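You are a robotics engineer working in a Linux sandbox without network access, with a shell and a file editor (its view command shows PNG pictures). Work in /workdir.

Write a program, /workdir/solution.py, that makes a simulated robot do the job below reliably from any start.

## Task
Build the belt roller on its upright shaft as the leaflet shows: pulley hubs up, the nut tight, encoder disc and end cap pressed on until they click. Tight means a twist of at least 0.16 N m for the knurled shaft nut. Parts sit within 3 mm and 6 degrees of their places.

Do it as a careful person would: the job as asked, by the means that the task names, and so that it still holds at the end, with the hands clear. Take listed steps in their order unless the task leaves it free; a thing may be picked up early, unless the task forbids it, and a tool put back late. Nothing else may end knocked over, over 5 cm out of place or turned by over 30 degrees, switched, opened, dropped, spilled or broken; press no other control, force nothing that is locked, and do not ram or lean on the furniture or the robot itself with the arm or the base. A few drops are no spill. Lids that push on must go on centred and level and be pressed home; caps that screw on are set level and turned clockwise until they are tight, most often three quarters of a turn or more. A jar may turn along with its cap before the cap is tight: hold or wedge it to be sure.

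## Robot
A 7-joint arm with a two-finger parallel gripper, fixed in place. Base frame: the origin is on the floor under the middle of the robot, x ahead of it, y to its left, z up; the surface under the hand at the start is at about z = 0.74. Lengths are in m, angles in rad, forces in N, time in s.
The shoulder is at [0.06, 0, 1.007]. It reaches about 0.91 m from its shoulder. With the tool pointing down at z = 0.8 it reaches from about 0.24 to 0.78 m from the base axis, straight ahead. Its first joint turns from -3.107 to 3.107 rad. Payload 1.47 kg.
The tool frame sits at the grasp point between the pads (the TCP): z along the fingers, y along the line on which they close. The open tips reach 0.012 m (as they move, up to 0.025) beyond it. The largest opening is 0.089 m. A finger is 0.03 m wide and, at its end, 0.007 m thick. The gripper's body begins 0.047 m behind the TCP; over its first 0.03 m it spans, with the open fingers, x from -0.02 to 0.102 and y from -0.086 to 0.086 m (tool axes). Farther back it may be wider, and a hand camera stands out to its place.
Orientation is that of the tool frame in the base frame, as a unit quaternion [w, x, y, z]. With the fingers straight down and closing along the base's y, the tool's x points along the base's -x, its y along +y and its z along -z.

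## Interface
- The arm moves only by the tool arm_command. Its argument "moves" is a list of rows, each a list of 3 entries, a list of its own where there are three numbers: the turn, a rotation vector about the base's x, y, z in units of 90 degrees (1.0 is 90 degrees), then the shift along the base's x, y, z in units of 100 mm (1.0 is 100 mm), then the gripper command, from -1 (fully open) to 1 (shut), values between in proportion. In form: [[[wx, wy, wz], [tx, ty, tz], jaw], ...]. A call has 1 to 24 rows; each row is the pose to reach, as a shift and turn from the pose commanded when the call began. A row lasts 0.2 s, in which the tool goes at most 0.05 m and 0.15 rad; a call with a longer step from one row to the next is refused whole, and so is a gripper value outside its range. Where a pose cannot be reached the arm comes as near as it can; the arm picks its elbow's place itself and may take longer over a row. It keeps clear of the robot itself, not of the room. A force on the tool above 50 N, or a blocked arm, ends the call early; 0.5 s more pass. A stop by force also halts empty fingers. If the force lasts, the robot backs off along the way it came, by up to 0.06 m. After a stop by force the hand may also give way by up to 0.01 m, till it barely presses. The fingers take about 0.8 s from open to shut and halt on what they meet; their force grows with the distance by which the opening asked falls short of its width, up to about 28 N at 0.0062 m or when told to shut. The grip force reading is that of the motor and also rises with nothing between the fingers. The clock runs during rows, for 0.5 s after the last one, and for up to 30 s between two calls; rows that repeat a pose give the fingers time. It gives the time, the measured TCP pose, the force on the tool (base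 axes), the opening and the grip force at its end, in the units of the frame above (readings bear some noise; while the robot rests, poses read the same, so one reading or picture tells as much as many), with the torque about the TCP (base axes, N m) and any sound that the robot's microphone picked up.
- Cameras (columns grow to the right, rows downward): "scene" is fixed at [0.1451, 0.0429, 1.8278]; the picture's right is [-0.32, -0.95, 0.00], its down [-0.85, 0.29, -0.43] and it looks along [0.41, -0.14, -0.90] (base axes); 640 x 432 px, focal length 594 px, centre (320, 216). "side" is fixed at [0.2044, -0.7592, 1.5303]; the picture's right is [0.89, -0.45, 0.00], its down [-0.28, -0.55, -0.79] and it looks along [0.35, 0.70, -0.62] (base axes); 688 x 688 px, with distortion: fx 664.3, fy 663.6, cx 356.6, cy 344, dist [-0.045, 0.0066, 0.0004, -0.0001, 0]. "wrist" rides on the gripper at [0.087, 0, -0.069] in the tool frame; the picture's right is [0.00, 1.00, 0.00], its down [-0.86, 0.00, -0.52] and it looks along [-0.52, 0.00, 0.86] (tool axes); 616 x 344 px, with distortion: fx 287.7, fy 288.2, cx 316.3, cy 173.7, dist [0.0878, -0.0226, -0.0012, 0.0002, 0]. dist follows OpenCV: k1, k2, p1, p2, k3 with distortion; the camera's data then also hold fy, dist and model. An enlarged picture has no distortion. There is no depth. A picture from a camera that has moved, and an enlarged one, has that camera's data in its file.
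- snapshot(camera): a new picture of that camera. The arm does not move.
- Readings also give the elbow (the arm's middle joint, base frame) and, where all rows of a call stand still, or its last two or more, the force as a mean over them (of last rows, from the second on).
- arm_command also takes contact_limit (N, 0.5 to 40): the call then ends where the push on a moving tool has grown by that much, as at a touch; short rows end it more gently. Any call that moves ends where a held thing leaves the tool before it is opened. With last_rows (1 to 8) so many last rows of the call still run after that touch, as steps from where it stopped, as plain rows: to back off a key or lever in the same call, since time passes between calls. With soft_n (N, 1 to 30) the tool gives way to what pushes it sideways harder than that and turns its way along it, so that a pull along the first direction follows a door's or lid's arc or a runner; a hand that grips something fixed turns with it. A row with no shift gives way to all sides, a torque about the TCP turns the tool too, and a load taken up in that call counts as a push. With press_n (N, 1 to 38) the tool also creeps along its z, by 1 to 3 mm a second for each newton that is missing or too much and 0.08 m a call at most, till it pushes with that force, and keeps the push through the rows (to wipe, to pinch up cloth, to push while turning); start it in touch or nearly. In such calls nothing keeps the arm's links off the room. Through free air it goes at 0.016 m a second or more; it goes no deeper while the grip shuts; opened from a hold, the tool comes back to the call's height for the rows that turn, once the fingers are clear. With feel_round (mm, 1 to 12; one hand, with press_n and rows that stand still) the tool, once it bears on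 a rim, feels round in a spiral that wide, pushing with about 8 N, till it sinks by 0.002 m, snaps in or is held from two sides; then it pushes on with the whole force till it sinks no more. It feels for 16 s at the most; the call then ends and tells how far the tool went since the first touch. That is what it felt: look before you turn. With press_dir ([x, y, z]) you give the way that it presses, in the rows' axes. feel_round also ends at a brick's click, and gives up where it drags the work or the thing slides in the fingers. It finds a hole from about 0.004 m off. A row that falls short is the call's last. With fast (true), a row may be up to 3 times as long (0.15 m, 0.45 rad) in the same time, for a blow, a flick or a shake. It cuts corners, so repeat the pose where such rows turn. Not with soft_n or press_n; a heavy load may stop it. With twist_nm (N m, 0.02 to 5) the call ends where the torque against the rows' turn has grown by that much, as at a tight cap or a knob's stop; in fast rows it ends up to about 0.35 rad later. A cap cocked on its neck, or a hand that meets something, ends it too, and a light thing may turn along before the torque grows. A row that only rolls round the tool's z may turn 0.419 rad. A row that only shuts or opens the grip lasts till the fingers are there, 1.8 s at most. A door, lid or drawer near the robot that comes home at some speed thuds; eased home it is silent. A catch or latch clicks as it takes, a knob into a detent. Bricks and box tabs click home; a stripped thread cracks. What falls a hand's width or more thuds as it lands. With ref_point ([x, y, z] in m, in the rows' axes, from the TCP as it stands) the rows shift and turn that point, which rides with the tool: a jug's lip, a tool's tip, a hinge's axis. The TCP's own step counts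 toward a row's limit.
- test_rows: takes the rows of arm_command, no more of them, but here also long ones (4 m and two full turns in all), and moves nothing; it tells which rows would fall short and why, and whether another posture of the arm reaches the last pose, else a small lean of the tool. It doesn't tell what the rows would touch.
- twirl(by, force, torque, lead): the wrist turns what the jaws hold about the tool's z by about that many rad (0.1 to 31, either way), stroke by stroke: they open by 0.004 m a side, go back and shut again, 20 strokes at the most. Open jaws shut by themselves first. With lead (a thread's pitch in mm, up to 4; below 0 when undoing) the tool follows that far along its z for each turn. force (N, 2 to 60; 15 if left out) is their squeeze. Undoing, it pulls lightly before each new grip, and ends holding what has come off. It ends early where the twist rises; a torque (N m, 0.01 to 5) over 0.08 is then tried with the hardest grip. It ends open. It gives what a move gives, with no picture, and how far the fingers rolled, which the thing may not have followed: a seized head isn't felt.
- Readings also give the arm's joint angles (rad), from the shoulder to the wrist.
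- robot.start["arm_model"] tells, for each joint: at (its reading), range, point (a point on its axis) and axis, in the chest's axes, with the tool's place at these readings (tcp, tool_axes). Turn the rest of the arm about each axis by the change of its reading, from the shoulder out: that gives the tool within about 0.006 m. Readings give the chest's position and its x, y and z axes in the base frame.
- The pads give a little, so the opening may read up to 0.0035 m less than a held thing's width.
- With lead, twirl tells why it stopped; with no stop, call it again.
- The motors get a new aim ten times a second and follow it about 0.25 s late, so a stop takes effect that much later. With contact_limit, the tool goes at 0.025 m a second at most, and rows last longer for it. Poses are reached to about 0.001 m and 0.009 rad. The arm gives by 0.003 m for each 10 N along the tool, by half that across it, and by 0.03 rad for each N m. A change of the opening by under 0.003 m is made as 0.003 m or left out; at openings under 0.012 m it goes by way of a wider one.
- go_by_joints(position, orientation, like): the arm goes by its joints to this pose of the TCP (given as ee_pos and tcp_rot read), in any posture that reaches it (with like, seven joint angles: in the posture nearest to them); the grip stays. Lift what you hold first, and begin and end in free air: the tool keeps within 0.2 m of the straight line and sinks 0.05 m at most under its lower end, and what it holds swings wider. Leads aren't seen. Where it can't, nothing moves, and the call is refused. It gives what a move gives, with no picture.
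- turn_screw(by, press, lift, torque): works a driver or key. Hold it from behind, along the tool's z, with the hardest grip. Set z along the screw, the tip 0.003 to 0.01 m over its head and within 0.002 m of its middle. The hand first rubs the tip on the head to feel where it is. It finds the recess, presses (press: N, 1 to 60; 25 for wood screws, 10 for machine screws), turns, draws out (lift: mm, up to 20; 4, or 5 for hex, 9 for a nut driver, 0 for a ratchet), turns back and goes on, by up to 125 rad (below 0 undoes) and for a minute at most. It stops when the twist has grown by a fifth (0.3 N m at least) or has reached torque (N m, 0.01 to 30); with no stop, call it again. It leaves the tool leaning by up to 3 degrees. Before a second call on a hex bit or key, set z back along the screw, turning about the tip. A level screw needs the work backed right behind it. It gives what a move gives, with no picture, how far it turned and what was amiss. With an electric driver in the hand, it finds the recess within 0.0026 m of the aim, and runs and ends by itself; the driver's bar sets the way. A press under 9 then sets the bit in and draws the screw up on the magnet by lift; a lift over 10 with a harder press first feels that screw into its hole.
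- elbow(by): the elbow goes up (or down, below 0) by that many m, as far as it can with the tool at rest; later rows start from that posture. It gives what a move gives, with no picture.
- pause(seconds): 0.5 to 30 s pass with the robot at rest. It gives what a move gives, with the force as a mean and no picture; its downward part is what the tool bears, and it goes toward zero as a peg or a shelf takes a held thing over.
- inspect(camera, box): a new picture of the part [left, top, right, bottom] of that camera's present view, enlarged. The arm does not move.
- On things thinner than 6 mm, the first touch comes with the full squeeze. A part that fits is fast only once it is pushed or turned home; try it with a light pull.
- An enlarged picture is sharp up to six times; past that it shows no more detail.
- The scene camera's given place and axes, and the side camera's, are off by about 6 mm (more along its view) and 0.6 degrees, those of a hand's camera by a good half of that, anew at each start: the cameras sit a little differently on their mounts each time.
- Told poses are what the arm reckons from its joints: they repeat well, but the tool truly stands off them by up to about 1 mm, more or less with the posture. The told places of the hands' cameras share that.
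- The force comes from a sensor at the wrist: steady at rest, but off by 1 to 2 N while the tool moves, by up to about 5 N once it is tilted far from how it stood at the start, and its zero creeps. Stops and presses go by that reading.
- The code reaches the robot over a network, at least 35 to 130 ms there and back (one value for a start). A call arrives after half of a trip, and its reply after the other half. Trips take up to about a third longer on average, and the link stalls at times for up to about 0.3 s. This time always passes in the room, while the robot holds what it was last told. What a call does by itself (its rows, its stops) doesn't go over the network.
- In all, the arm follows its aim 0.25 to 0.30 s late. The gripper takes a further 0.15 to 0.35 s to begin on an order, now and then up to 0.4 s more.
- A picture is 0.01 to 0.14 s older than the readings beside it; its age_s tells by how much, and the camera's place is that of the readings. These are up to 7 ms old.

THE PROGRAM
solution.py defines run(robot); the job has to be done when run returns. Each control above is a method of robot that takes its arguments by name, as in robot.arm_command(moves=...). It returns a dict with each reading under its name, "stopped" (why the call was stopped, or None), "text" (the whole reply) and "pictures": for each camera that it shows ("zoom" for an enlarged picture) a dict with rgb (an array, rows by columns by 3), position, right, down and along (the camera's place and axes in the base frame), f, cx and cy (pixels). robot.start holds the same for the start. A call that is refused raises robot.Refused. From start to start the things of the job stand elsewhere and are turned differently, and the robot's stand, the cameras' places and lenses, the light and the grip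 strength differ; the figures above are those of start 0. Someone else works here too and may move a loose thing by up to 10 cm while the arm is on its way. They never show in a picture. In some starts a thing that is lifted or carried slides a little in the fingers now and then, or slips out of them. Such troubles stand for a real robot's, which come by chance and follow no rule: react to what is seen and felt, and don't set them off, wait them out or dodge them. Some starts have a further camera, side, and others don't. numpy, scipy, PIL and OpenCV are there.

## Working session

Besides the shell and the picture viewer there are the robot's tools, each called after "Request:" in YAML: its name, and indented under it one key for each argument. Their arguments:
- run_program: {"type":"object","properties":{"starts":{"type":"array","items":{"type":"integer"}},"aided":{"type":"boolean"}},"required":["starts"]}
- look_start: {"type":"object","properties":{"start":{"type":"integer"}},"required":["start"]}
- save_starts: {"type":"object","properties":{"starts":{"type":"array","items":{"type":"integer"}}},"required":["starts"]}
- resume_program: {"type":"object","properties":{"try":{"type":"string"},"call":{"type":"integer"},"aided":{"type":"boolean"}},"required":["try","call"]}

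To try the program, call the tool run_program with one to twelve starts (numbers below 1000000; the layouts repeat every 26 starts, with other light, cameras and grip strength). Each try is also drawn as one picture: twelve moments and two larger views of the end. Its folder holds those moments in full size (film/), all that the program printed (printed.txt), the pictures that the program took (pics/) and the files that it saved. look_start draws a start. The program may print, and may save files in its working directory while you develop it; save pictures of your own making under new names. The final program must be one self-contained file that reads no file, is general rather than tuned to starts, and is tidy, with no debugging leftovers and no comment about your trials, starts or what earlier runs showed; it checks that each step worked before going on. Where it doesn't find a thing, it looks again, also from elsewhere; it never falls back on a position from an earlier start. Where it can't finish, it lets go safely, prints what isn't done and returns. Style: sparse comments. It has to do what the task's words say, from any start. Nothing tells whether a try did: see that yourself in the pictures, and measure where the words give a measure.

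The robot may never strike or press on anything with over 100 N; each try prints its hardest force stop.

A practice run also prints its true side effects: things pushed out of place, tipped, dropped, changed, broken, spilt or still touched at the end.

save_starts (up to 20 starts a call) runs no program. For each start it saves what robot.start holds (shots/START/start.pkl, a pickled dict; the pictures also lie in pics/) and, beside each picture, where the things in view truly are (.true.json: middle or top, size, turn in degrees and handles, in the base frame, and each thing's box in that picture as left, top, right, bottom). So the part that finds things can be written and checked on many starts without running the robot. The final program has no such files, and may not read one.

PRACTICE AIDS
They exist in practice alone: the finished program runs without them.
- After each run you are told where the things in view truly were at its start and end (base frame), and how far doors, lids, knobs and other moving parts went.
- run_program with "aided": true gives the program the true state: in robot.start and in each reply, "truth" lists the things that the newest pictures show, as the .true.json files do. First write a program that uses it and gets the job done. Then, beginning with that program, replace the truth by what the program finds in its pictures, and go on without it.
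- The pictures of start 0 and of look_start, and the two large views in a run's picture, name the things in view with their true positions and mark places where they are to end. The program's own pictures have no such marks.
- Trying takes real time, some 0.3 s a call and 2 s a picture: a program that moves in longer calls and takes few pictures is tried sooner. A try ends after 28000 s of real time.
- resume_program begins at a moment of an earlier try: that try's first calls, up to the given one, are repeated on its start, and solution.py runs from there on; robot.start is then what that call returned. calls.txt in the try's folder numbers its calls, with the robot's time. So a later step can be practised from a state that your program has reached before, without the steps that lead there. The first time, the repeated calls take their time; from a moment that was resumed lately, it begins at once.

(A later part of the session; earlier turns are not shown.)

```bash
cd /workdir; wc -l src/*.py; cat src/a_base.py src/b_arm.py
```

```text
  114 src/a_base.py
   62 src/b_arm.py
  228 src/c_vision.py
  128 src/d_shapes.py
  271 src/e_bench.py
  279 src/f_plan.py
  189 src/g_scout.py
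  319 src/h_job.py
   14 src/z_run.py
 1604 total
"""Builds the belt roller on its upright shaft, finding everything with the wrist camera."""
import contextlib
import copy
import functools
import heapq
import itertools
from dataclasses import dataclass

import cv2
import numpy as np
from scipy import ndimage
from scipy.optimize import least_squares
from scipy.spatial.transform import Rotation

MM = 0.001
UP = np.array([0.0, 0.0, 1.0])
FULL_OPENING = 0.0888


class Trouble(Exception):
    """A step did not work out; it may be tried again."""


class NoWay(Trouble):
    """The hand could not be brought to a pose; nothing was touched."""


def turn(vector):
    return Rotation.from_rotvec(vector).as_matrix()


def turn_between(start, end):
    return Rotation.from_matrix(end @ start.T).as_rotvec()


def unit(v):
    return v / np.linalg.norm(v, axis=-1, keepdims=True)


def heading(angle):
    return np.array([np.cos(angle), np.sin(angle), 0.0])


def degrees_between(a, b):
    return np.degrees(np.arccos(np.clip(a @ b, -1, 1)))


def frame_on(axis):
    """The rotation that takes z to the axis by the shortest way."""
    hinge = np.cross(UP, axis)
    size = np.linalg.norm(hinge)
    return turn((hinge / size if size > 1e-9 else heading(0)) * np.arctan2(size, axis[2]))


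def tool_axes(yaw, lean=0.0):
    """Fingers down, the camera towards yaw; a lean above 0 swings the fingers that way too."""
    return turn(UP * yaw) @ turn([0, -lean, 0]) @ np.diag([1.0, -1.0, -1.0])


def tip_reach(opening):
    """How far the finger tips stand beyond the TCP."""
    return np.interp(opening, [0, 0.016, 0.028, 0.04, 0.055, 0.07, FULL_OPENING],
                     [0.0248, 0.0254, 0.0253, 0.0242, 0.0222, 0.0188, 0.0123])


class Kinematics:
    def __init__(self, start):
        model = start["arm_model"]
        chest, axes = np.array(start["chest position"]), np.array(start["chest axes"])
        self.rest = np.array(model["at"])
        self.low, self.high = np.array(model["range"]).T
        self.points = chest + np.array(model["point"]) @ axes
        self.axes = unit(np.array(model["axis"]) @ axes)
        self.tcp = chest + np.array(model["tcp"]) @ axes
        self.tool = Rotation.from_matrix((np.array(model["tool_axes"]) @ axes).T).as_matrix()
        self.shoulder = self.points[0]

    def forward(self, q):
        rot, shift, points, axes = np.eye(3), np.zeros(3), [], []
        for point, axis, step in zip(self.points, self.axes, turn(self.axes * (q - self.rest)[:, None])):
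            points.append(rot @ point + shift)
            axes.append(rot @ axis)
            rot = rot @ step
            shift = points[-1] - rot @ point
        return rot @ self.tcp + shift, rot @ self.tool, np.array(points), np.array(axes)

    def azimuth(self, p):
        return np.arctan2(p[1] - self.shoulder[1], p[0] - self.shoulder[0])

    def follow(self, q, p, rot, easing=0):
        """Joint angles for a pose by least motion from q, as the robot goes, or None. Easing unwinds the rolls."""
        q = np.array(q, float)
        for n in range(50):
            tcp, tool, points, axes = self.forward(q)
            error = np.r_[p - tcp, 0.3 * turn_between(tool, rot)]
            if n >= easing and np.linalg.norm(error) < 3e-4:
                return q if np.all((q > self.low + 0.12) & (q < self.high - 0.12)) else None
            jac = np.vstack([np.cross(axes, tcp - points).T, 0.3 * axes.T])
            ease = -q * [0, 0, 0.6, 0, 0.3, 0, 0] * (n < easing)
            step = ease + jac.T @ np.linalg.solve(jac @ jac.T + 2e-5 * np.eye(6), error - jac @ ease)
            q += step * min(1, 0.5 / np.abs(step).max())
            q[3] = max(q[3], 0.52)
        return None

    def solve(self, p, rot, seed=None):
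        """Joint angles with the elbow up, elbow and wrist a little bent and the wrist not flipped, or None."""
        wrist = p - 0.247 * rot[:, 2]
        if np.linalg.norm(wrist - self.shoulder) > 0.725:
            return None
        if seed is None:
            roll = np.angle(np.exp(1j * (self.azimuth(wrist) - np.pi / 2 - np.arctan2(rot[1, 1], rot[0, 1]))))
            seed = [self.azimuth(wrist), 0.3, 0, 1.7, 0, 1.3, roll]
        q = self.follow(seed, p, rot, 8)
        return q if q is not None and q[5] > 0.3 and abs(q[4]) < 1.7 else None


class Arm:
    def __init__(self, robot):
        self.robot = robot
        self.model = Kinematics(robot.start)
        self.width = FULL_OPENING
        self.sounds = []
        self.read(robot.start)

    def read(self, reply):
        self.reply = reply
        w, x, y, z = reply["tcp_rot"]
        self.p = np.array(reply["ee_pos"])
        self.rot = Rotation.from_quat([x, y, z, w]).as_matrix()
        self.q = np.array(reply["joint angles"])
        self.opening = reply["opening"]
        self.force = np.array(reply.get("mean force", reply["wrist_force"]))
        self.sounds += [line for line in reply["text"].splitlines() if line.startswith("heard")]
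        return reply

    def call(self, control, **arguments):
        """Runs a control. Tells why it was stopped, if it was."""
        try:
            return self.read(getattr(self.robot, control)(**arguments))["stopped"]
        except self.robot.Refused as refusal:
            raise Trouble(refusal) from None

    def rows(self, shift, spin=(0, 0, 0), step=0.04, dwell=0, **options):
        """Shifts and turns the tool from where it is."""
        shift, spin = np.array(shift, float), np.array(spin, float)
        count = int(np.ceil(max(np.linalg.norm(shift) / step, np.linalg.norm(spin) / 0.12, 1)))
        shares = np.minimum(np.arange(1, count + dwell + 1) / count, 1)
        jaw = float(np.clip(1 - 2 * self.width / FULL_OPENING, -1, 1))
        done = 0.0
        for first in range(0, len(shares), 24):
            chunk = shares[first:first + 24] - done
            moves = [[(spin * s * 2 / np.pi).tolist(), (shift * s * 10).tolist(), jaw] for s in chunk]
            stop = self.call("arm_command", moves=moves, **options)
            if stop:
                return stop
            done += chunk[-1]
        return None

    def move(self, p, rot=None, **options):
        return self.rows(p - self.p, (0, 0, 0) if rot is None else turn_between(self.rot, rot), **options)

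    def settle(self, goal, point=(0, 0, 0)):
        """Corrects what a move has missed, till a point that rides with the tool is at the goal."""
        for _ in range(3):
            miss = goal - self.p - self.rot @ point
            if np.linalg.norm(miss[:2]) < 0.0005 or self.rows(0.7 * miss, dwell=1):
                return

    def jaws(self, width):
        self.width = width
        return self.rows((0, 0, 0))

    def swing(self, q):
        p, rot = self.model.forward(q)[:2]
        x, y, z, w = Rotation.from_matrix(rot).as_quat().tolist()
        return self.call("go_by_joints", position=p.tolist(), orientation=[w, x, y, z], like=q.tolist())
```

```bash
cd /workdir; ps aux | grep -E "sim.py|python" | grep -v grep; cat /tmp/bash_jobs.1000/0ef3c8a080e7/stdout /tmp/bash_jobs.1000/0ef3c8a080e7/stderr | tail -20; ls -la w/o1.txt w/o2.txt; cat src/f_plan.py
```

```text
agent     6964  0.0  0.0   3528  2388 ?        S    11:47   0:00 xargs python w/sim.py
agent     6966  0.0  0.0   3528  2368 ?        S    11:47   0:00 xargs python w/sim.py
-rw-r--r-- 1 agent agent 0 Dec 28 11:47 w/o1.txt
-rw-r--r-- 1 agent agent 0 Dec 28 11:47 w/o2.txt


JAW_GAP = 0.0045
PAD_HALF = 0.0155
QUIET_FALL = 0.07
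SLIDE = 0.045
LEANS = np.radians([-165, -150, -135, -125, -105, -90, -75, -55, -35, -20, -10, 0, 10, 20, 30, 38, 45, 53, 60, 75,
                    90, 105, 125, 135, 150, 165, 180])


def box(xs, ys, zs, spacing):
    """Points on the faces of a box given in mm."""
    steps = [np.linspace(a, b, int(np.ceil(abs(b - a) / spacing)) + 1) for a, b in (xs, ys, zs)]
    grid = np.stack(np.meshgrid(*steps, indexing="ij"), -1)
    inner = np.zeros(grid.shape[:3], bool)
    inner[1:-1, 1:-1, 1:-1] = True
    return grid[~inner] * MM


def mirrored(points):
    return np.vstack([points, points * [1, -1, 1]])


BODY = np.vstack([
    box((-20, 28), (-52, 52), (-72, -47), 9), box((-37, 37), (-52, 52), (-150, -80), 11),
    box((-56, -37), (-16, 16), (-120, -83), 9), box((-10, 10), (-62, -42), (-172, -155), 10),
    box((-12.5, 12.5), (-12.5, 12.5), (-12.5, 12.5), 7) @ turn([0, -0.545, 0]).T + [0.093, 0, -0.083],
    box((0, 58), (-5, 5), (-5, 5), 8) @ turn([0, -0.6, 0]).T + [0.037, 0, -0.123]])
FLANGE = np.outer(np.arange(-0.29, -0.15, 0.02), UP)
# From the wrist, along the forearm's axis and the wrist's: the forearm bulges to one side.
FOREARM = np.array([(0, 10), (0, -20), (0, -50), (-40, -50), (-80, -40), (-120, -20), (-160, 0), (-210, 0), (-260, 0),
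                    (-310, 0)]) * MM


def finger(narrow, wide):
    """One finger's pad, back and knuckle, over the range of openings."""
    tip, inner, outer = max(tip_reach(narrow), tip_reach(wide)) / MM, narrow / MM / 2, wide / MM / 2
    knuckle = [box((-14, 14), (outer + 10 + out, outer + 10 + out), (tip - 44 - 0.7 * out,) * 2, 7)
               for out in range(0, 40, 7)]
    return (box((-15.5, 15.5), (inner, outer + 7), (tip - 40, tip), 6.3),
            box((-9, 9), (outer + 7, outer + 13), (tip - 50, tip - 9), 7), np.vstack(knuckle))


def hand(narrow, wide):
    """The hand as groups of points, each with the room it needs beside and below it."""
    pad, back, knuckle = finger(narrow, wide)
    return [(mirrored(np.vstack([pad, back])), 0.002, 0.0007),
            (np.vstack([mirrored(knuckle), BODY]), 0.006, 0.006), (FLANGE, 0.05, 0.045)]


@dataclass
class Grip:
    p: np.ndarray
    rot: np.ndarray
    width: float
    held: Thing
    direct: bool
    cost: float


def pad_places(lean, kind, band):
    """Where a part's middle may lie between the pads, with its axis at this lean, and what each place costs."""
    radius, low, high = band
    tip, up = tip_reach(2 * radius), np.array([np.sin(lean), -np.cos(lean)])
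    middles = np.dstack(np.meshgrid(np.arange(-13, 14) * 0.0015, tip + np.arange(-20, 8) * 0.0007)).reshape(-1, 2)
    touch = middles[:, None] + np.linspace(low - high, high - low, 41)[:, None] / 2 * up
    overlap = (high - low) * np.min([np.mean((np.abs(touch[..., 0] + dx) < PAD_HALF) & (touch[..., 1] + dz < tip), 1)
                                     for dx, dz in ((0.001, 0), (-0.001, 0), (0, 0.0005))], axis=0)
    places = middles - up * (low + high) / 2
    keep = overlap > min(0.003, 0.8 * (high - low))
    if radius < kind.radius:
        pad_corners = np.array([[x, z] for x in (-PAD_HALF, PAD_HALF) for z in (tip, tip - 0.04)])
        keep &= (pad_corners @ up).min() - places @ up > low + 0.0006
    costs = 700 * np.maximum(0.0065 - overlap, 0) + 10 * np.abs(middles[:, 0]) + 40 * (tip - middles[:, 1])
    order = np.flatnonzero(keep)[np.argsort(costs[keep])]
    return np.insert(places[order], 1, 0, axis=1), costs[order]


class Planner:
    """Plans against a height map of the bench, so that whatever is clear stays clear on the way straight up."""

    def __init__(self, bench, model, without=None):
        self.bench, self.model, self.without = bench, model, without
        self.maps = {}

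    def heights(self, points, margin):
        if margin not in self.maps:
            self.maps[margin] = self.bench.heights(margin, self.without)
        at = cells(points)
        return self.maps[margin][at[..., 0], at[..., 1]]

    def lift(self, groups, p, rot, extra=0.0):
        """How far the tool has to rise from each of these poses to be clear."""
        needs = []
        for points, margin, headroom in groups:
            points = p[..., None, :] + points @ np.swapaxes(rot, -1, -2)
            needs.append((self.heights(points, margin + extra) + headroom - points[..., 2]).max(-1))
        return np.max(needs, axis=0)

    def arm_is_clear(self, q):
        _, _, joints, axes = self.model.forward(q)
        links = np.vstack([joints[5] + FOREARM @ axes[4:6], (joints[5] + joints[6]) / 2,
                           joints[3] + np.outer((-0.06, 0.06), axes[3])])
        return np.all(self.heights(links, 0.06) + 0.055 < links[:, 2])

    def posture(self, p, rot, seed=None):
        """Joint angles that reach the pose with wrist, forearm and elbow clear, or None."""
        q = self.model.solve(p, rot, seed)
        return q if q is not None and self.arm_is_clear(q) else None

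    def crossing(self, start, goal, groups, higher=0.0):
        """Poses for going up, across and down from one pose to another."""
        spin = turn_between(start[1], goal[1])
        travel = np.linalg.norm((goal[0] - start[0])[:2]) + 0.15 * np.linalg.norm(spin)
        shares = np.linspace(0, 1, int(travel / 0.008) + 2)
        places, rots = start[0] + np.outer(shares, goal[0] - start[0]), turn(np.outer(shares, spin)) @ start[1]
        lifts = self.lift(groups, places, rots)
        between = np.minimum(shares, 1 - shares) * travel > 0.03
        if between.any():
            lifts[between] = self.lift(groups, places[between], rots[between], 0.008)
        lowest = self.lift([(groups[0][0], 0.002, 0.0)], places * [0, 0, 1] + [0.3, 0, 0], rots)
        height = np.max(places[:, 2] + np.maximum(lifts + 0.012, lowest + 0.04)) + higher
        return [(np.r_[p[:2], max(p[2], height)], rot) for p, rot in (start, goal)] + [goal]

    def can_follow(self, q, poses):
        """Whether the arm stays clear, and within its range, in the postures that it will take along these poses."""
        for (a, a_rot), (b, b_rot) in zip(poses, poses[1:]):
            spin = turn_between(a_rot, b_rot)
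            count = int(np.ceil(max(np.linalg.norm(b - a) / 0.025, np.linalg.norm(spin) / 0.12)))
            for share in np.arange(1, count + 1) / max(count, 1):
                before, q = q, self.model.follow(q, a + share * (b - a), turn(share * spin) @ a_rot)
                if q is None or np.abs(q - before).max() > 0.6 or not self.arm_is_clear(q):
                    return False
        return True

    def route(self, q, start, goal, groups, carrying, sink):
        """Poses that lead to the goal and leave room to sink from there, or None. What is carried is kept low."""
        level, tip = self.bench.level, self.bench.tip

        def works(poses):
            return self.can_follow(q, [start, *poses, (goal[0] - sink * UP, goal[1])])

        def through(*vias):
            stops = [start, *vias, goal]
            return [pose for a, b in zip(stops, stops[1:]) for pose in self.crossing(a, b, groups)[:2]] + [goal]

        def fingers_down(p):
            return tool_axes(self.model.azimuth(p))

        def cost(poses):
            places = np.array([start[0]] + [p for p, _ in poses])
            steps, above = np.diff(places, axis=0), (places[1:, 2] + places[:-1, 2]) / 2 - level
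            spins = sum(np.linalg.norm(turn_between(a[1], b[1])) * (1 + 8 * carrying * (b[0][2] - level))
                        for a, b in zip([start] + poses, poses))
            return np.linalg.norm(steps, axis=1) @ (1 + 20 * carrying * above) + 0.08 * spins

        options = [self.crossing(start, goal, groups, higher) for higher in (0, 0.05, 0.12)]
        if not (carrying and options[0][0][0][2] > max(level + 0.12, start[0][2] + 0.03)):
            if direct := next(filter(works, options), None):
                return direct
        spots = [goal[0] + radius * heading(a) for radius in (0.07, 0.12) for a in np.arange(12) * np.pi / 6]
        spots += [np.array([x, tip[1] + y, 0]) for x in (0.42, 0.53) for y in (-0.3, -0.15, 0, 0.15, 0.3)]
        spots += [start[0] + 0.08 * heading(a) for a in np.arange(6) * np.pi / 3]
        options.append(through(*((p, fingers_down(p)) for p, _ in (start, goal))))
        for spot in spots:
            via = np.r_[spot[:2], level if carrying else min(start[0][2], goal[0][2])]
            options += [through((via, rot)) for rot in (goal[1], start[1], fingers_down(spot))]
        return next(filter(works, sorted(options, key=cost)), None)

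    def threadings(self, held, width):
        """Ways to bring a held part down the shaft, best first: cost, tool rotation, the part's lowest height."""
        tip, half = self.bench.tip, held.kind.height / 2
        seat = np.r_[tip[:2], self.bench.rest_for(held.kind) + half]
        upright = frame_on(held.axis).T
        ahead = self.model.azimuth(tip) - np.arctan2(*upright[1::-1, 1]) - np.pi / 2
        yaws = np.radians(np.arange(-150, 151, 15))
        rots = turn(np.outer(ahead + yaws, UP)) @ upright
        lifts = np.maximum(self.lift(hand(width, width + 2 * JAW_GAP), seat - rots @ held.p, rots), 0)
        lean = np.arccos(-held.axis[2])
        costs = (np.where(lifts > QUIET_FALL, 9 + 50 * (lifts - QUIET_FALL), 0) + 5 * lifts + 1.2 * lean ** 2
                 + 0.4 * np.abs(np.abs(yaws) - min(2 * lean, 1.0)) + 2 * (held.axis[0] < -0.2))
        for k in np.argsort(costs):
            low = seat + UP * lifts[k]
            if lifts[k] < 0.003 or low[2] + half < tip[2] - 0.03:
                q = self.posture(tip + UP * (half + 0.025) - rots[k] @ held.p, rots[k])
                if q is not None and self.posture(low - rots[k] @ held.p, rots[k], q) is not None:
                    yield costs[k], rots[k], low[2]

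    def settings(self, held, width):
        """Ways to set a held part down on free bench, upright or else on its side: cost, TCP, tool rotation."""
        spot, groups = self.bench.free_spot(self.without), hand(width, width + 2 * JAW_GAP)
        upright = frame_on(held.axis).T
        for cost, base in [(0, upright)] + [(6, turn(upright[:, 1] * a) @ upright) for a in (-np.pi / 2, np.pi / 2)]:
            ahead = self.model.azimuth(spot) - np.arctan2(*base[1::-1, 1]) - np.pi / 2
            for yaw in np.radians([0, 45, -45, 90, -90, 135, -135]):
                rot = turn(UP * (ahead + yaw)) @ base
                p = spot - rot @ held.p * [1, 1, 0] - UP * (held.placed(held.kind.shape.rings[0]) @ rot[2]).min()
                lift = max(self.lift(groups, p, rot), 0)
                if lift < 0.012 and self.posture(p, rot) is not None:
                    yield cost + 400 * lift, p + UP * lift, rot

    def can_lift(self, p, rot):
        q = self.posture(p, rot)
        raised = p + 0.05 * UP + 0.003 * heading(self.model.azimuth(p))
        return q is not None and self.posture(raised, rot, q) is not None

    def pinch(self, part):
        """A pose for sliding an upright part nearer with the pads' corners and the arm stretched, or None."""
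        azimuth, width = self.model.azimuth(part.p), 2 * part.kind.radius
        for lean in np.radians((60, 52, 45)):
            rot, out = tool_axes(azimuth, lean), heading(azimuth)
            p = np.r_[part.p[:2], self.bench.level + 0.0025] + 0.002 * out - rot @ [-PAD_HALF, 0, tip_reach(width)]
            if self.lift(hand(width, width + 2 * JAW_GAP), np.linspace(p, p - SLIDE * out, 6), rot).max() <= 0:
                return p, rot
        return None

    def face_grips(self, part):
        """Grips on the ends of a part that lies on its side, to move it to where there is room."""
        width = part.kind.height
        groups, tip = hand(width, width + 2 * JAW_GAP), tip_reach(width)
        places = [np.array([x, 0, tip - depth]) for x in (0, 0.009, -0.009) for depth in (0.005, 0.001)]
        for place, lean, y in itertools.product(places, sorted(LEANS, key=abs), (part.axis, -part.axis)):
            z = turn(y * lean) @ unit(y[2] * y - UP)
            rot = np.c_[np.cross(y, z), y, z]
            p = part.p - rot @ place
            if z[2] < -0.45 and self.lift(groups, p, rot) <= 0 and self.can_lift(p, rot):
                yield Grip(p, rot, width, Thing(part.kind, place, rot.T @ part.rot), False, 30)

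    def grips(self, part, to_shaft=True):
        """Grips on a part, best first. A direct one goes on to the shaft, any other to the bench first."""
        kind, queue, count = part.kind, [], itertools.count()
        places = functools.cache(lambda lean, band: pad_places(lean, kind, kind.bands[band]))

        def held_at(place, lean):
            return Thing(kind, place, turn([0, np.pi - lean, 0]))

        @functools.cache
        def onward(lean, band, index):
            held, width = held_at(places(lean, band)[0][index], lean), 2 * kind.bands[band][0]
            ways = [(cost, True) for cost, *_ in itertools.islice(self.threadings(held, width), int(to_shaft))]
            if not ways or ways[0][0] > 7:
                ways += [(cost + 7, False) for cost, *_ in itertools.islice(self.settings(held, width), 1)]
            return min(ways, default=(np.inf, False))

        for axis in [part.axis, -part.axis][:1 + kind.two_faced]:
            level = unit(np.cross(UP, axis)) if abs(axis[2]) < 0.999 else unit(np.cross(heading(0), axis))
            for around, lean in itertools.product(np.radians(np.arange(0, 360, 15)), LEANS):
                y = turn(axis * around) @ level
                z = turn(y * lean) @ -axis
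                rot = np.c_[np.cross(y, z), y, z]
                if z[2] < -0.45 and abs(y[2]) < 0.65:
                    aside = np.angle(np.exp(1j * (np.arctan2(y[1], y[0]) + np.pi / 2 - self.model.azimuth(part.p))))
                    cost = 0.25 * aside ** 2 + 2 * abs(y[2]) + 0.5 * (1 + z[2])
                    for band in range(len(kind.bands)):
                        if len(places(lean, band)[1]):
                            least = places(lean, band)[1][0] + 2 * (len(kind.bands) - 1 - band)
                            queue.append((cost + least + onward(lean, band, 0)[0], next(count), (rot, lean, band)))
        heapq.heapify(queue)
        while queue and queue[0][0] < np.inf:
            cost, _, entry = heapq.heappop(queue)
            if isinstance(entry, Grip):
                yield entry
                continue
            rot, lean, band = entry
            (offsets, costs), width = places(lean, band), 2 * kind.bands[band][0]
            groups, spots = hand(width, width + 2 * JAW_GAP), part.p - offsets @ rot.T
            clear = np.flatnonzero(self.lift(groups[:1], spots, rot) <= 0)
            clear = np.r_[clear[:12], clear[12::4]]
            clear = clear[self.lift(groups[1:], spots[clear], rot) <= 0][:12] if len(clear) else clear
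            if len(clear):
                cramped = self.lift(groups, spots[clear], rot, 0.003) > 0
                k = clear[np.argmin(costs[clear] + 1.5 * cramped)]
                if self.can_lift(spots[k], rot):
                    further, direct = onward(lean, band, k)
                    cost += np.min(costs[clear] + 1.5 * cramped) - costs[0] + further - onward(lean, band, 0)[0]
                    grip = Grip(spots[k], rot, width, held_at(offsets[k], lean), direct, cost)
                    heapq.heappush(queue, (cost, next(count), grip))
        if abs(part.axis[2]) < 0.6:
            yield from self.face_grips(part)
```

```bash
cd /workdir; cat src/g_scout.py src/h_job.py src/z_run.py
```

```text
READY = np.array([0.43, 0.0, 1.08]), tool_axes(0, np.radians(15))
SURVEY_BOX = np.array([0.174, 0, 0.852, 0.65])
ROUND_THE_SHAFT = [(-135, 0, 0, 0), (-90, 0, -0.01, -0.09), (-70, 35, -0.06, 0.07), (-20, 0, -0.02, 0.09),
                   (0, 35, -0.1, 0), (20, 0, -0.02, -0.09), (70, 35, -0.06, -0.07), (90, 0, -0.01, 0.09),
                   (135, 0, 0, 0)]


class Scout:
    """Moves the hand about and keeps the picture of the bench up to date."""

    def __init__(self, robot):
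        self.arm, self.bench = Arm(robot), Bench()
        self.camera = Camera(self.arm)
        self.chance = np.random.default_rng(0)

    def planner(self, without=None):
        return Planner(self.bench, self.arm.model, without)

    def step(self, p, rot=None, **options):
        stop = self.arm.move(p, rot, dwell=1, **options)
        if stop or np.linalg.norm(self.arm.p - p) > 0.008:
            raise Trouble(stop or "the arm fell short")

    def travel(self, p, rot, load=None, sink=0.0):
        """Moves the hand to a pose if there is a clear way, and tells whether there was."""
        arm = self.arm
        groups = hand(arm.opening, arm.opening)
        if load:
            groups.append((load.placed(load.kind.shape.rings[0]), 0.003, 0.0))
        poses = self.planner().route(arm.q, (arm.p, arm.rot), (p, rot), groups, bool(load), sink)
        for pose in poses or ():
            if np.linalg.norm(pose[0] - arm.p) > 0.0004 or np.linalg.norm(turn_between(arm.rot, pose[1])) > 0.005:
                self.step(*pose)
        return poses is not None

    def go(self, p, rot, sink=0.0):
        """Moves the empty hand, by way of the ready pose if the arm's posture calls for it."""
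        if abs(self.arm.q[2]) > 1.3 or not self.travel(p, rot, sink=sink):
            self.get_ready()
            if not self.travel(p, rot, sink=sink):
                raise NoWay("no clear way leads there")

    def get_ready(self):
        """Goes to the pose above the bench's near edge, with the elbow straight up."""
        if self.bench.tip is not None and not self.travel(*READY):
            self.arm.move(np.r_[self.arm.p[:2], READY[0][2]], step=0.02)
        stop = self.arm.swing(self.arm.model.solve(*READY))
        if stop:
            raise Trouble(stop)

    def sweep(self, columns, shift=(0, 0, 0)):
        """Pictures of the bench from above. Once the shaft is known, the hand keeps near it and off the side wall."""
        self.get_ready()
        self.arm.jaws(FULL_OPENING)
        box, views = SURVEY_BOX * np.tile(self.camera.lens["rgb"].shape[1::-1], 2), []
        for column, y in enumerate(columns):
            for x, lean in ((0.43, 15), (0.6, 22), (0.72, 31))[::(-1) ** column]:
                p = np.array([x, y, 1.04]) + shift
                if self.bench.tip is not None:
                    p[1] = np.clip(p[1], self.bench.tip[1] - 0.42, self.bench.tip[1] + 0.42)
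                self.step(p, tool_axes(0, np.radians(lean)))
                views.append(self.camera.window(box))
        self.step(*READY)
        return views

    def survey(self, views=()):
        bench = self.bench
        for attempt in range(3):
            if attempt or not views:
                shift = self.chance.uniform([-0.06, -0.06, -0.01], [-0.02, 0.06, 0.01])
                views = [*self.sweep((0.36, 0.12, -0.12, -0.36), shift), *views[:12]]
            bench.find_fixtures(views)
            for part in itertools.islice(filter(bench.is_new, bench.find_parts(views)), 12):
                with contextlib.suppress(Trouble):
                    self.study(part)
                    bench.parts += [part] * bench.is_new(part)
            if len(bench.parts) == len(bench.wanted()):
                return

    def feel_level(self):
        arm, spot = self.arm, self.bench.free_spot()
        arm.jaws(0.028)
        self.go(spot + UP * (tip_reach(arm.opening) + 0.025), tool_axes(arm.model.azimuth(spot)), 0.03)
        if not arm.rows(-0.05 * UP, step=0.002, contact_limit=3):
            raise Trouble("the bench was not felt")
        rise = arm.p[2] - tip_reach(arm.opening) - self.bench.level
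        self.step(arm.p + 0.04 * UP)
        if abs(rise) > 0.006:
            raise Trouble("the fingers met something other than the bench")
        self.bench.level += rise
        for fixture in [self.bench.plate] + self.bench.boards:
            fixture.p[2] = self.bench.level
        self.bench.tip[2] = self.bench.level + SHAFT_LENGTH

    def calibrate(self):
        """Finds the camera's error on its mount, and the shaft, from pictures taken all round it."""
        arm, bench, camera = self.arm, self.bench, self.camera
        arm.jaws(FULL_OPENING)
        planner, pairs = self.planner(), []
        for yaw, lean, ahead, aside in ROUND_THE_SHAFT:
            yaw = arm.model.azimuth(bench.tip) + np.radians(yaw)
            rot = tool_axes(yaw, np.radians(lean))
            for back in (0, 0.02, 0.04):
                p = bench.tip + turn(UP * yaw) @ [ahead, aside, 0.06] - back * heading(0)
                if planner.lift(hand(arm.opening, arm.opening), p, rot) < 0 and planner.posture(p, rot) is not None:
                    with contextlib.suppress(NoWay):
                        self.go(p, rot)
                        pairs.append((camera.look(bench.plate.p, 0.075), camera.look(bench.tip, 0.02)))
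                        break
        self.adjust(pairs)

    def adjust(self, pairs):
        bench, camera = self.bench, self.camera
        marks = np.vstack([PLATE.solids[0][0], [0, 0, 0.028]])

        def placed(x):
            return Thing(PLATE, np.r_[x[6:8], bench.level], turn(UP * x[8]))

        def misses(x):
            seen = [(view, placed(x).placed(marks), pixels, 0.6) for view, pixels in plates]
            seen += [(view, x[9:], pixels, 1) for view, pixels in tips]
            gaps = [weight * (view.project(at, x[:6]) - pixels).ravel() / view.scale(np.atleast_2d(at)[0])
                    for view, at, pixels, weight in seen]
            upright = x[9:] - placed(x).p - UP * SHAFT_LENGTH
            return np.concatenate(gaps + [0.5 * upright, 0.03 * x[:3], 0.02 * x[3:6]]) / MM

        x = np.r_[camera.error, bench.plate.p[:2], np.arctan2(*bench.plate.rot[1::-1, 0]), bench.tip]
        for reach in (0.012, 0.004, 0.002):
            plates, tips = [], []
            for far, near in pairs:
                p = seek(PLATE.shape, bench.plate.p, bench.plate.rot, far, reach)[0]
                plate = Thing(PLATE, *fit(PLATE.studs, p, bench.plate.rot, [far],
                                          leeway(0.002 * np.eye(3), [0.02 * UP]), [2, 1, 1, 0, 0]))
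                if plate.score > 0.25:
                    plates.append((far, far.project(plate.placed(marks))))
                tip, score = self.tip_in(near, reach)
                if score > 0.25:
                    tips.append((near, near.project(tip)))
            x = least_squares(misses, x, loss="cauchy", f_scale=0.5, x_scale=MM).x
            camera.error, bench.plate, bench.tip = x[:6], placed(x), x[9:]
        if min(len(plates), len(tips)) < 4 or np.median(np.abs(misses(x))) > 0.6:
            raise Trouble("the pictures of the shaft do not agree")

    def tip_in(self, view, reach):
        p = seek(SHAFT_TIP, self.bench.tip, np.eye(3), view, reach)[0]
        return fit(SHAFT_TIP, p, np.eye(3), [view], leeway(MM * view.pose()[1][:2]), [3, 2, 1, 0, 0])[::2]

    def viewpoints(self, part, hidden=0.1):
        """Tool poses from which the camera has a clear view of a part, and the direction of that view."""
        camera, planner = self.camera, self.planner()
        groups, rim = hand(FULL_OPENING, FULL_OPENING), part.placed(part.kind.shape.rings[0])
        for distance, yaw, lean, side in itertools.product((0.24, 0.31, 0.38), (0, 45, -45, 90, -90), (15, 0, 31, 45),
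                                                           (0.35, -0.35)):
            rot = tool_axes(self.arm.model.azimuth(part.p) + np.radians(yaw), np.radians(lean))
            ray = rot @ (unit(np.array([side, -0.2, 1])) @ camera.axes)
            eye = part.p - distance * ray
            p = eye - rot @ camera.place
            if (planner.lift(groups, p, rot, 0.01) < -0.02 and self.bench.behind_shaft(eye, rim).mean() <= hidden
                    and planner.posture(p, rot) is not None):
                yield p, rot, ray

    def close_views(self, part, hidden=0.1):
        """Enlarged pictures of a part, from well apart."""
        rays = []
        for p, rot, ray in self.viewpoints(part, hidden):
            if all(degrees_between(ray, other) > 22 for other in rays):
                rays.append(ray)
                with contextlib.suppress(NoWay):
                    self.go(p, rot)
                    if self.arm.width < FULL_OPENING:
                        self.arm.jaws(FULL_OPENING)
                    yield self.camera.look(part.p, 0.03)

    def study(self, part):
        """The part's pose as seen from close by."""
        views = list(itertools.islice(self.close_views(part), 2))
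        if len(views) < 2:
            raise Trouble(f"there is no clear view of the {part.kind.name}")
        found = self.bench.recognise(part.kind, part.p, views, 0.008)
        if found.score < 0.26 or not self.bench.has_its_colour(found, views):
            raise Trouble(f"the {part.kind.name} is not where it was seen")
        part.p, part.rot, part.score = found.p, found.rot, found.score

    def sight(self, part, reach, view):
        """Where a part that should lie just so shows in a view."""
        guess = Thing(part.kind, seek(part.kind.shape, part.p, part.rot, view, reach)[0], part.rot)
        return refit(guess, view, 0.001, 0.02)


NUT_TWIST = 0.22


class Job(Scout):
    def __init__(self, robot):
        super().__init__(robot)
        self.held, self.grip = None, None
        self.tried_grips = []

    def prepare(self):
        self.bench = Bench()
        views = self.sweep((0.12, -0.12))
        with contextlib.suppress(Trouble):
            self.bench.find_fixtures(views)
        views += self.sweep((0.36, -0.36))
        self.bench = Bench()
        self.bench.find_fixtures(views)
        self.feel_level()
        self.calibrate()
        self.survey(views)

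    def has_part(self):
        return self.held is not None and self.arm.opening > self.grip.width - 0.005

    def best_grip(self, part, to_shaft):
        """The best grip that is unlike those already tried at this place."""
        for grip in self.planner(part).grips(part, to_shaft):
            if not any(np.linalg.norm(part.p - p) < 0.005 and np.linalg.norm(turn_between(rot, grip.rot)) < 0.4
                       for p, rot in self.tried_grips):
                return grip
        return None

    def will_be_trapped(self, part):
        """Whether the growing stack would keep the fingers from a part."""
        future = copy.copy(self.bench)
        future.stack = ORDER[:len(ORDER) - 1 - ORDER[::-1].index(part.kind)]
        return (np.linalg.norm((part.p - future.tip)[:2]) < 0.07
                and next(Planner(future, self.arm.model, part).grips(part, False), None) is None)

    def candidates(self, kind):
        """Parts to take, best first, and whether each goes to the shaft or only out of the way."""
        bench = self.bench
        yield from [(part, part.kind is kind) for part in bench.parts if self.will_be_trapped(part)]
        parts = sorted(bench.parts_of(kind), key=lambda part: getattr(self.best_grip(part, True), "cost", np.inf))
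        yield from [(part, True) for part in parts]
        for part in parts:
            others = sorted(bench.parts, key=lambda other: np.linalg.norm(other.p - part.p))[1:]
            yield from [(other, False) for other in others if np.linalg.norm(other.p - part.p) < 0.07]

    def draw_nearer(self, part):
        """Slides in a part that is too far off for a proper grip. Tells whether the fingers got to it."""
        arm, width, pinch = self.arm, 2 * part.kind.radius, self.planner(part).pinch(part)
        if pinch is None or abs(part.axis[2]) < 0.95:
            return False
        (p, rot), out = pinch, heading(arm.model.azimuth(part.p))
        arm.jaws(width + 2 * JAW_GAP)
        self.go(p - SLIDE * out + 0.04 * UP, rot, 0.04)
        self.step(p - SLIDE * out, rot, step=0.004, contact_limit=4)
        arm.move(p, rot, step=0.004, contact_limit=4)
        reached = (p - arm.p) @ out < 0.004 + 0.25 * part.kind.radius
        if reached:
            arm.jaws(0)
        start = arm.p
        self.step(p - SLIDE * out, rot, step=0.004, contact_limit=8)
        if reached:
            part.p = part.p + (arm.p - start) * [1, 1, 0]
        arm.jaws(width + 2 * JAW_GAP)
        self.step(arm.p + 0.04 * UP, step=0.015)
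        return reached

    def choose(self, kind):
        for part, to_shaft in self.candidates(kind):
            self.study(part)
            grip = self.best_grip(part, to_shaft)
            if not grip and np.linalg.norm((part.p - self.arm.model.shoulder)[:2]) > 0.84 and self.draw_nearer(part):
                self.study(part)
                grip = self.best_grip(part, to_shaft)
            if grip:
                return part, grip
        raise Trouble(f"no {kind.name} is in sight that the fingers can get at")

    def pick(self, part, grip):
        arm, self.grip = self.arm, grip
        self.tried_grips.append((part.p, grip.rot))
        arm.jaws(grip.width + 2 * JAW_GAP)
        self.go(grip.p + 0.045 * UP, grip.rot, 0.045)
        view = self.camera.look(part.p, part.kind.radius + 0.008)
        p, seen = grip.p, self.sight(part, 0.004, view)
        if self.bench.behind_shaft(view.origin, part.placed(part.kind.shape.rings[0])).mean() < 0.3:
            if seen.score < 0.2:
                raise Trouble(f"the {part.kind.name} has moved")
            p = p + view.on_plane(view.project(seen.p), part.p[2]) - part.p
        self.step(p + 0.03 * UP, grip.rot)
        arm.settle(p + 0.03 * UP)
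        if arm.move(p, grip.rot, step=0.004, contact_limit=4):
            if arm.p[2] > p[2] + 0.002:
                raise Trouble("the fingers met something on the way down")
            arm.rows(0.0006 * UP)
        held = Thing(part.kind, grip.held.p + arm.rot.T @ (p - arm.p) * [1, 0, 1], grip.held.rot)
        arm.jaws(0)
        if not -0.004 < arm.opening - grip.width < 0.002:
            self.let_go()
            raise Trouble(f"the fingers did not shut on the {part.kind.name} as planned")
        self.held = held
        self.bench.parts.remove(part)
        self.step(arm.p + 0.035 * UP, step=0.012)
        self.look_in_hand()
        self.tried_grips.pop()

    def look_in_hand(self):
        """Finds how the held part has slid and tilted. A small change of distance is beyond one picture."""
        arm, held, kind = self.arm, self.held, self.held.kind
        p, rot, hinge = arm.p + arm.rot @ held.p, arm.rot @ held.rot, arm.rot[:, 1]
        view = self.camera.look(p, kind.radius + 0.009)
        ray = unit(p - view.origin)
        across = np.cross(hinge, ray)
        coarse = leeway([0.002 * across, 0.0005 * hinge], [0.08 * hinge])
        fine = leeway([0.001 * across, 0.0005 * hinge, 0.001 * ray], [0.04 * hinge])
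        guesses = []
        for angle in (0, 0.2, -0.2, 0.4, -0.4, 0.65, -0.65):
            tilted = turn(hinge * angle) @ rot
            shift = seek(kind.shape, p, tilted, view, 0.007)[0] - p
            rough = fit(kind.shape, p + shift - ray * (shift @ ray), tilted, [view], coarse, [6, 4, 2])[:2]
            guesses.append(Thing(kind, *fit(kind.shape, *rough, [view], fine, [3, 2, 1, 1, 0, 0])))
            guesses[-1].score -= 0.05 * abs(angle)
        seen = max(guesses, key=lambda guess: guess.score)
        if seen.score < 0.12 or not self.has_part():
            raise Trouble(f"the {kind.name} is not seen in the hand")
        sag = (seen.p - p) @ across * across[2] / (across[2] ** 2 + 0.1)
        seen.p -= ray * np.clip((seen.p - p - sag * UP) @ ray, -0.001, 0.001)
        self.held = Thing(kind, arm.rot.T @ (seen.p - arm.p), arm.rot.T @ seen.rot, seen.score)

    def let_go(self):
        self.arm.jaws(max(self.arm.opening, self.grip.width) + 2 * JAW_GAP)
        self.held = None

    def set_down(self):
        arm, held, planner = self.arm, self.held, self.planner()
        spot = self.bench.free_spot()
        as_it_is = 0, spot + UP * 0.04, tool_axes(arm.model.azimuth(spot))
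        ways = itertools.chain(planner.settings(held, self.grip.width), [as_it_is])
        if not any(self.travel(p + 0.025 * UP, rot, held, 0.025) for _, p, rot in ways):
            raise NoWay(f"no clear way leads to a place for the {held.kind.name}")
        arm.rows(-0.05 * UP, step=0.003, contact_limit=3)
        self.bench.parts.append(Thing(held.kind, arm.p + arm.rot @ held.p, arm.rot @ held.rot))
        self.let_go()
        self.step(arm.p + 0.045 * UP, step=0.015)

    def hover(self):
        """Brings the held part over the shaft, upright. Gives the lowest height that its middle may go to."""
        for _ in range(3):
            held = self.held
            above = self.bench.tip + UP * (held.kind.height / 2 + 0.012)
            for _, rot, low in itertools.islice(self.planner().threadings(held, self.grip.width), 5):
                if self.travel(above - rot @ held.p, rot, held, above[2] - low):
                    break
            else:
                break
            self.look_in_hand()
            if np.linalg.norm(self.held.p - held.p) < 0.0015 and degrees_between(self.held.axis, held.axis) < 3:
                rot = frame_on(rot @ self.held.axis).T @ rot
                self.step(above - 0.007 * UP - rot @ self.held.p, rot)
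                self.arm.settle(above - 0.007 * UP, self.held.p)
                return low
        raise Trouble(f"the {self.held.kind.name} does not sit well in the hand")

    def thread(self):
        arm, tip = self.arm, self.bench.tip
        low = self.hover()
        kind, point = self.held.kind, self.held.p
        if low < self.bench.rest_for(kind) + kind.height / 2 + 0.001:
            low -= 0.002
        arm.call("pause", seconds=0.5)
        top, zero, line, touched = arm.p[2], arm.force, tip.copy(), False
        for _ in range(60):
            at, push = arm.p + arm.rot @ point, arm.force - zero
            seated = at[2] < low + 0.001 or at[2] < low + 0.0045 and (touched or push[2] > 1.5)
            if seated or push[2] > 12 or not self.has_part():
                break
            if np.linalg.norm(push[:2]) > 1.2:
                aside, line = np.clip(push * 0.00012, -0.0008, 0.0008), (line + at) / 2
            else:
                aside = 0.6 * (line - at) * (push[2] < 1.5)
            if touched or push[2] > 1.5:
                touched = arm.rows(np.r_[aside[:2], -0.0015], dwell=3)
            else:
                if np.linalg.norm(aside[:2]) > 0.0003:
                    arm.rows(np.r_[aside[:2], 0], dwell=1)
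                touched = arm.rows(-UP * min(at[2] - low, 0.024), step=0.004, dwell=2, contact_limit=5)
        depth = tip[2] - (arm.p + arm.rot @ point)[2] + kind.height / 2
        if self.has_part() and depth < HANGS.get(kind, 0.03) - 0.003:
            self.step(np.r_[arm.p[:2], top + 0.007], step=0.01)
            raise Trouble(f"the {kind.name} did not go onto the shaft")
        self.let_go()
        self.step(np.r_[arm.p[:2], top + 0.01], step=0.02)

    def is_on_shaft(self, kind, bottom):
        """Whether a part is seen on the shaft at this height."""
        part = Thing(kind, np.r_[self.bench.tip[:2], bottom + kind.height / 2], np.eye(3))
        for view in itertools.islice(self.close_views(part, 1), 2):
            seen = self.sight(part, 0.002, view)
            ray = seen.p - view.origin
            share = (part.p - view.origin)[:2] @ ray[:2] / (ray[:2] @ ray[:2])
            rise = view.origin[2] + share * ray[2] - part.p[2]
            if seen.score > 0.25 and abs(rise) < 0.004 and self.bench.has_its_colour(seen, [view]):
                return True
        return False

    def straddle(self, width, tips):
        """Lowers the fingers round the shaft till their tips are at this height."""
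        arm, tip = self.arm, self.bench.tip
        arm.jaws(width)
        above = np.r_[tip[:2], max(tip[2], tips) + tip_reach(width) + 0.012]
        self.go(above, tool_axes(arm.model.azimuth(tip)), above[2] - tips - tip_reach(width))
        arm.settle(above)
        self.step(np.r_[tip[:2], tips + tip_reach(width)], step=0.004, contact_limit=5)

    def withdraw(self, width):
        self.arm.jaws(width)
        self.step(np.r_[self.arm.p[:2], self.bench.tip[2] + 0.05], step=0.015)

    def tighten(self):
        arm, seat = self.arm, self.bench.seat()
        self.straddle(0.042, seat + 0.0075)
        start = arm.p
        for _ in range(6):
            if arm.call("twirl", by=31, force=15, torque=NUT_TWIST, lead=1.75):
                break
            arm.width = 0.042
            self.step(start)
        arm.jaws(0)
        before = arm.rot
        stop = arm.rows((0, 0, 0), -0.3 * UP, twist_nm=NUT_TWIST)
        tight = stop and np.linalg.norm(turn_between(before, arm.rot)) < 0.2
        self.withdraw(0.042)
        if not tight:
            raise Trouble("the nut is not tight")
        if not self.is_on_shaft(NUT, seat):
            self.straddle(0.042, seat + 0.0075)
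            arm.call("twirl", by=-8, force=30, lead=-1.75)
            self.withdraw(0.042)
            raise Trouble("the nut jammed before it reached the bearing")

    def has_clicked(self):
        return any("snap" in sound for sound in self.arm.sounds)

    def press_home(self):
        """Presses harder and harder till the part clicks."""
        arm, zero = self.arm, self.arm.force[2]
        for force in (12, 22, 30, 38):
            if not self.has_clicked():
                arm.rows((0, 0, 0), dwell=8, press_n=force, soft_n=1)
        for _ in range(12):
            if self.has_clicked() or arm.force[2] - zero > 46 or arm.rows(-0.001 * UP, dwell=3):
                break
        arm.rows((0, 0, 0), dwell=8, press_n=1, soft_n=1)

    def press_disc(self):
        self.straddle(0.025, self.bench.rest_for(DISC) + 0.0045)
        self.arm.jaws(0)
        self.press_home()
        self.withdraw(0.025)
        if not self.has_clicked():
            raise Trouble("the encoder disc did not click")

    def press_cap(self):
        self.straddle(0, self.bench.rest_for(CAP) + CAP.height + 0.002)
        self.press_home()
        self.arm.rows(0.03 * UP, step=0.015)
        if not self.has_clicked():
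            raise Trouble("the end cap did not click")

    def free_hand(self):
        try:
            if self.has_part():
                self.set_down()
        except Trouble:
            if self.has_part():
                self.arm.rows(-0.3 * UP, step=0.004, contact_limit=3)
                self.let_go()
        self.held = None

    def persist(self, action, *arguments):
        for _ in range(2):
            try:
                return action(*arguments)
            except Trouble as trouble:
                print("Trying again:", trouble)
                self.get_ready()
        return action(*arguments)

    def add(self, kind):
        for _ in range(10):
            try:
                self.pick(*self.choose(kind))
                if not self.grip.direct:
                    self.set_down()
                    continue
                self.thread()
            except Trouble as trouble:
                print("Trying again:", trouble)
                self.free_hand()
            at_shaft = np.linalg.norm((self.arm.p - self.bench.tip)[:2]) < 0.05
            if at_shaft and self.persist(self.is_on_shaft, kind, self.bench.rest_for(kind)):
                return
            self.persist(self.survey)
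        raise Trouble(f"the {kind.name} is not on the shaft")

    def build(self):
        self.persist(self.prepare)
        finishes = {NUT: self.tighten, DISC: self.press_disc, CAP: self.press_cap}
        for kind in ORDER:
            self.arm.sounds.clear()
            self.add(kind)
            if kind in finishes:
                self.persist(finishes[kind])
            self.bench.stack.append(kind)


def run(robot):
    job = Job(robot)
    try:
        job.build()
    except Exception as error:
        print(f"Stopped: {error}.")
        print("Not done:", ", ".join(kind.name for kind in job.bench.wanted()))
    else:
        print("The belt roller is built: the nut is tight, and the encoder disc and the end cap have clicked.")
    for step in (job.free_hand, job.get_ready):
        with contextlib.suppress(Trouble):
            step()
```

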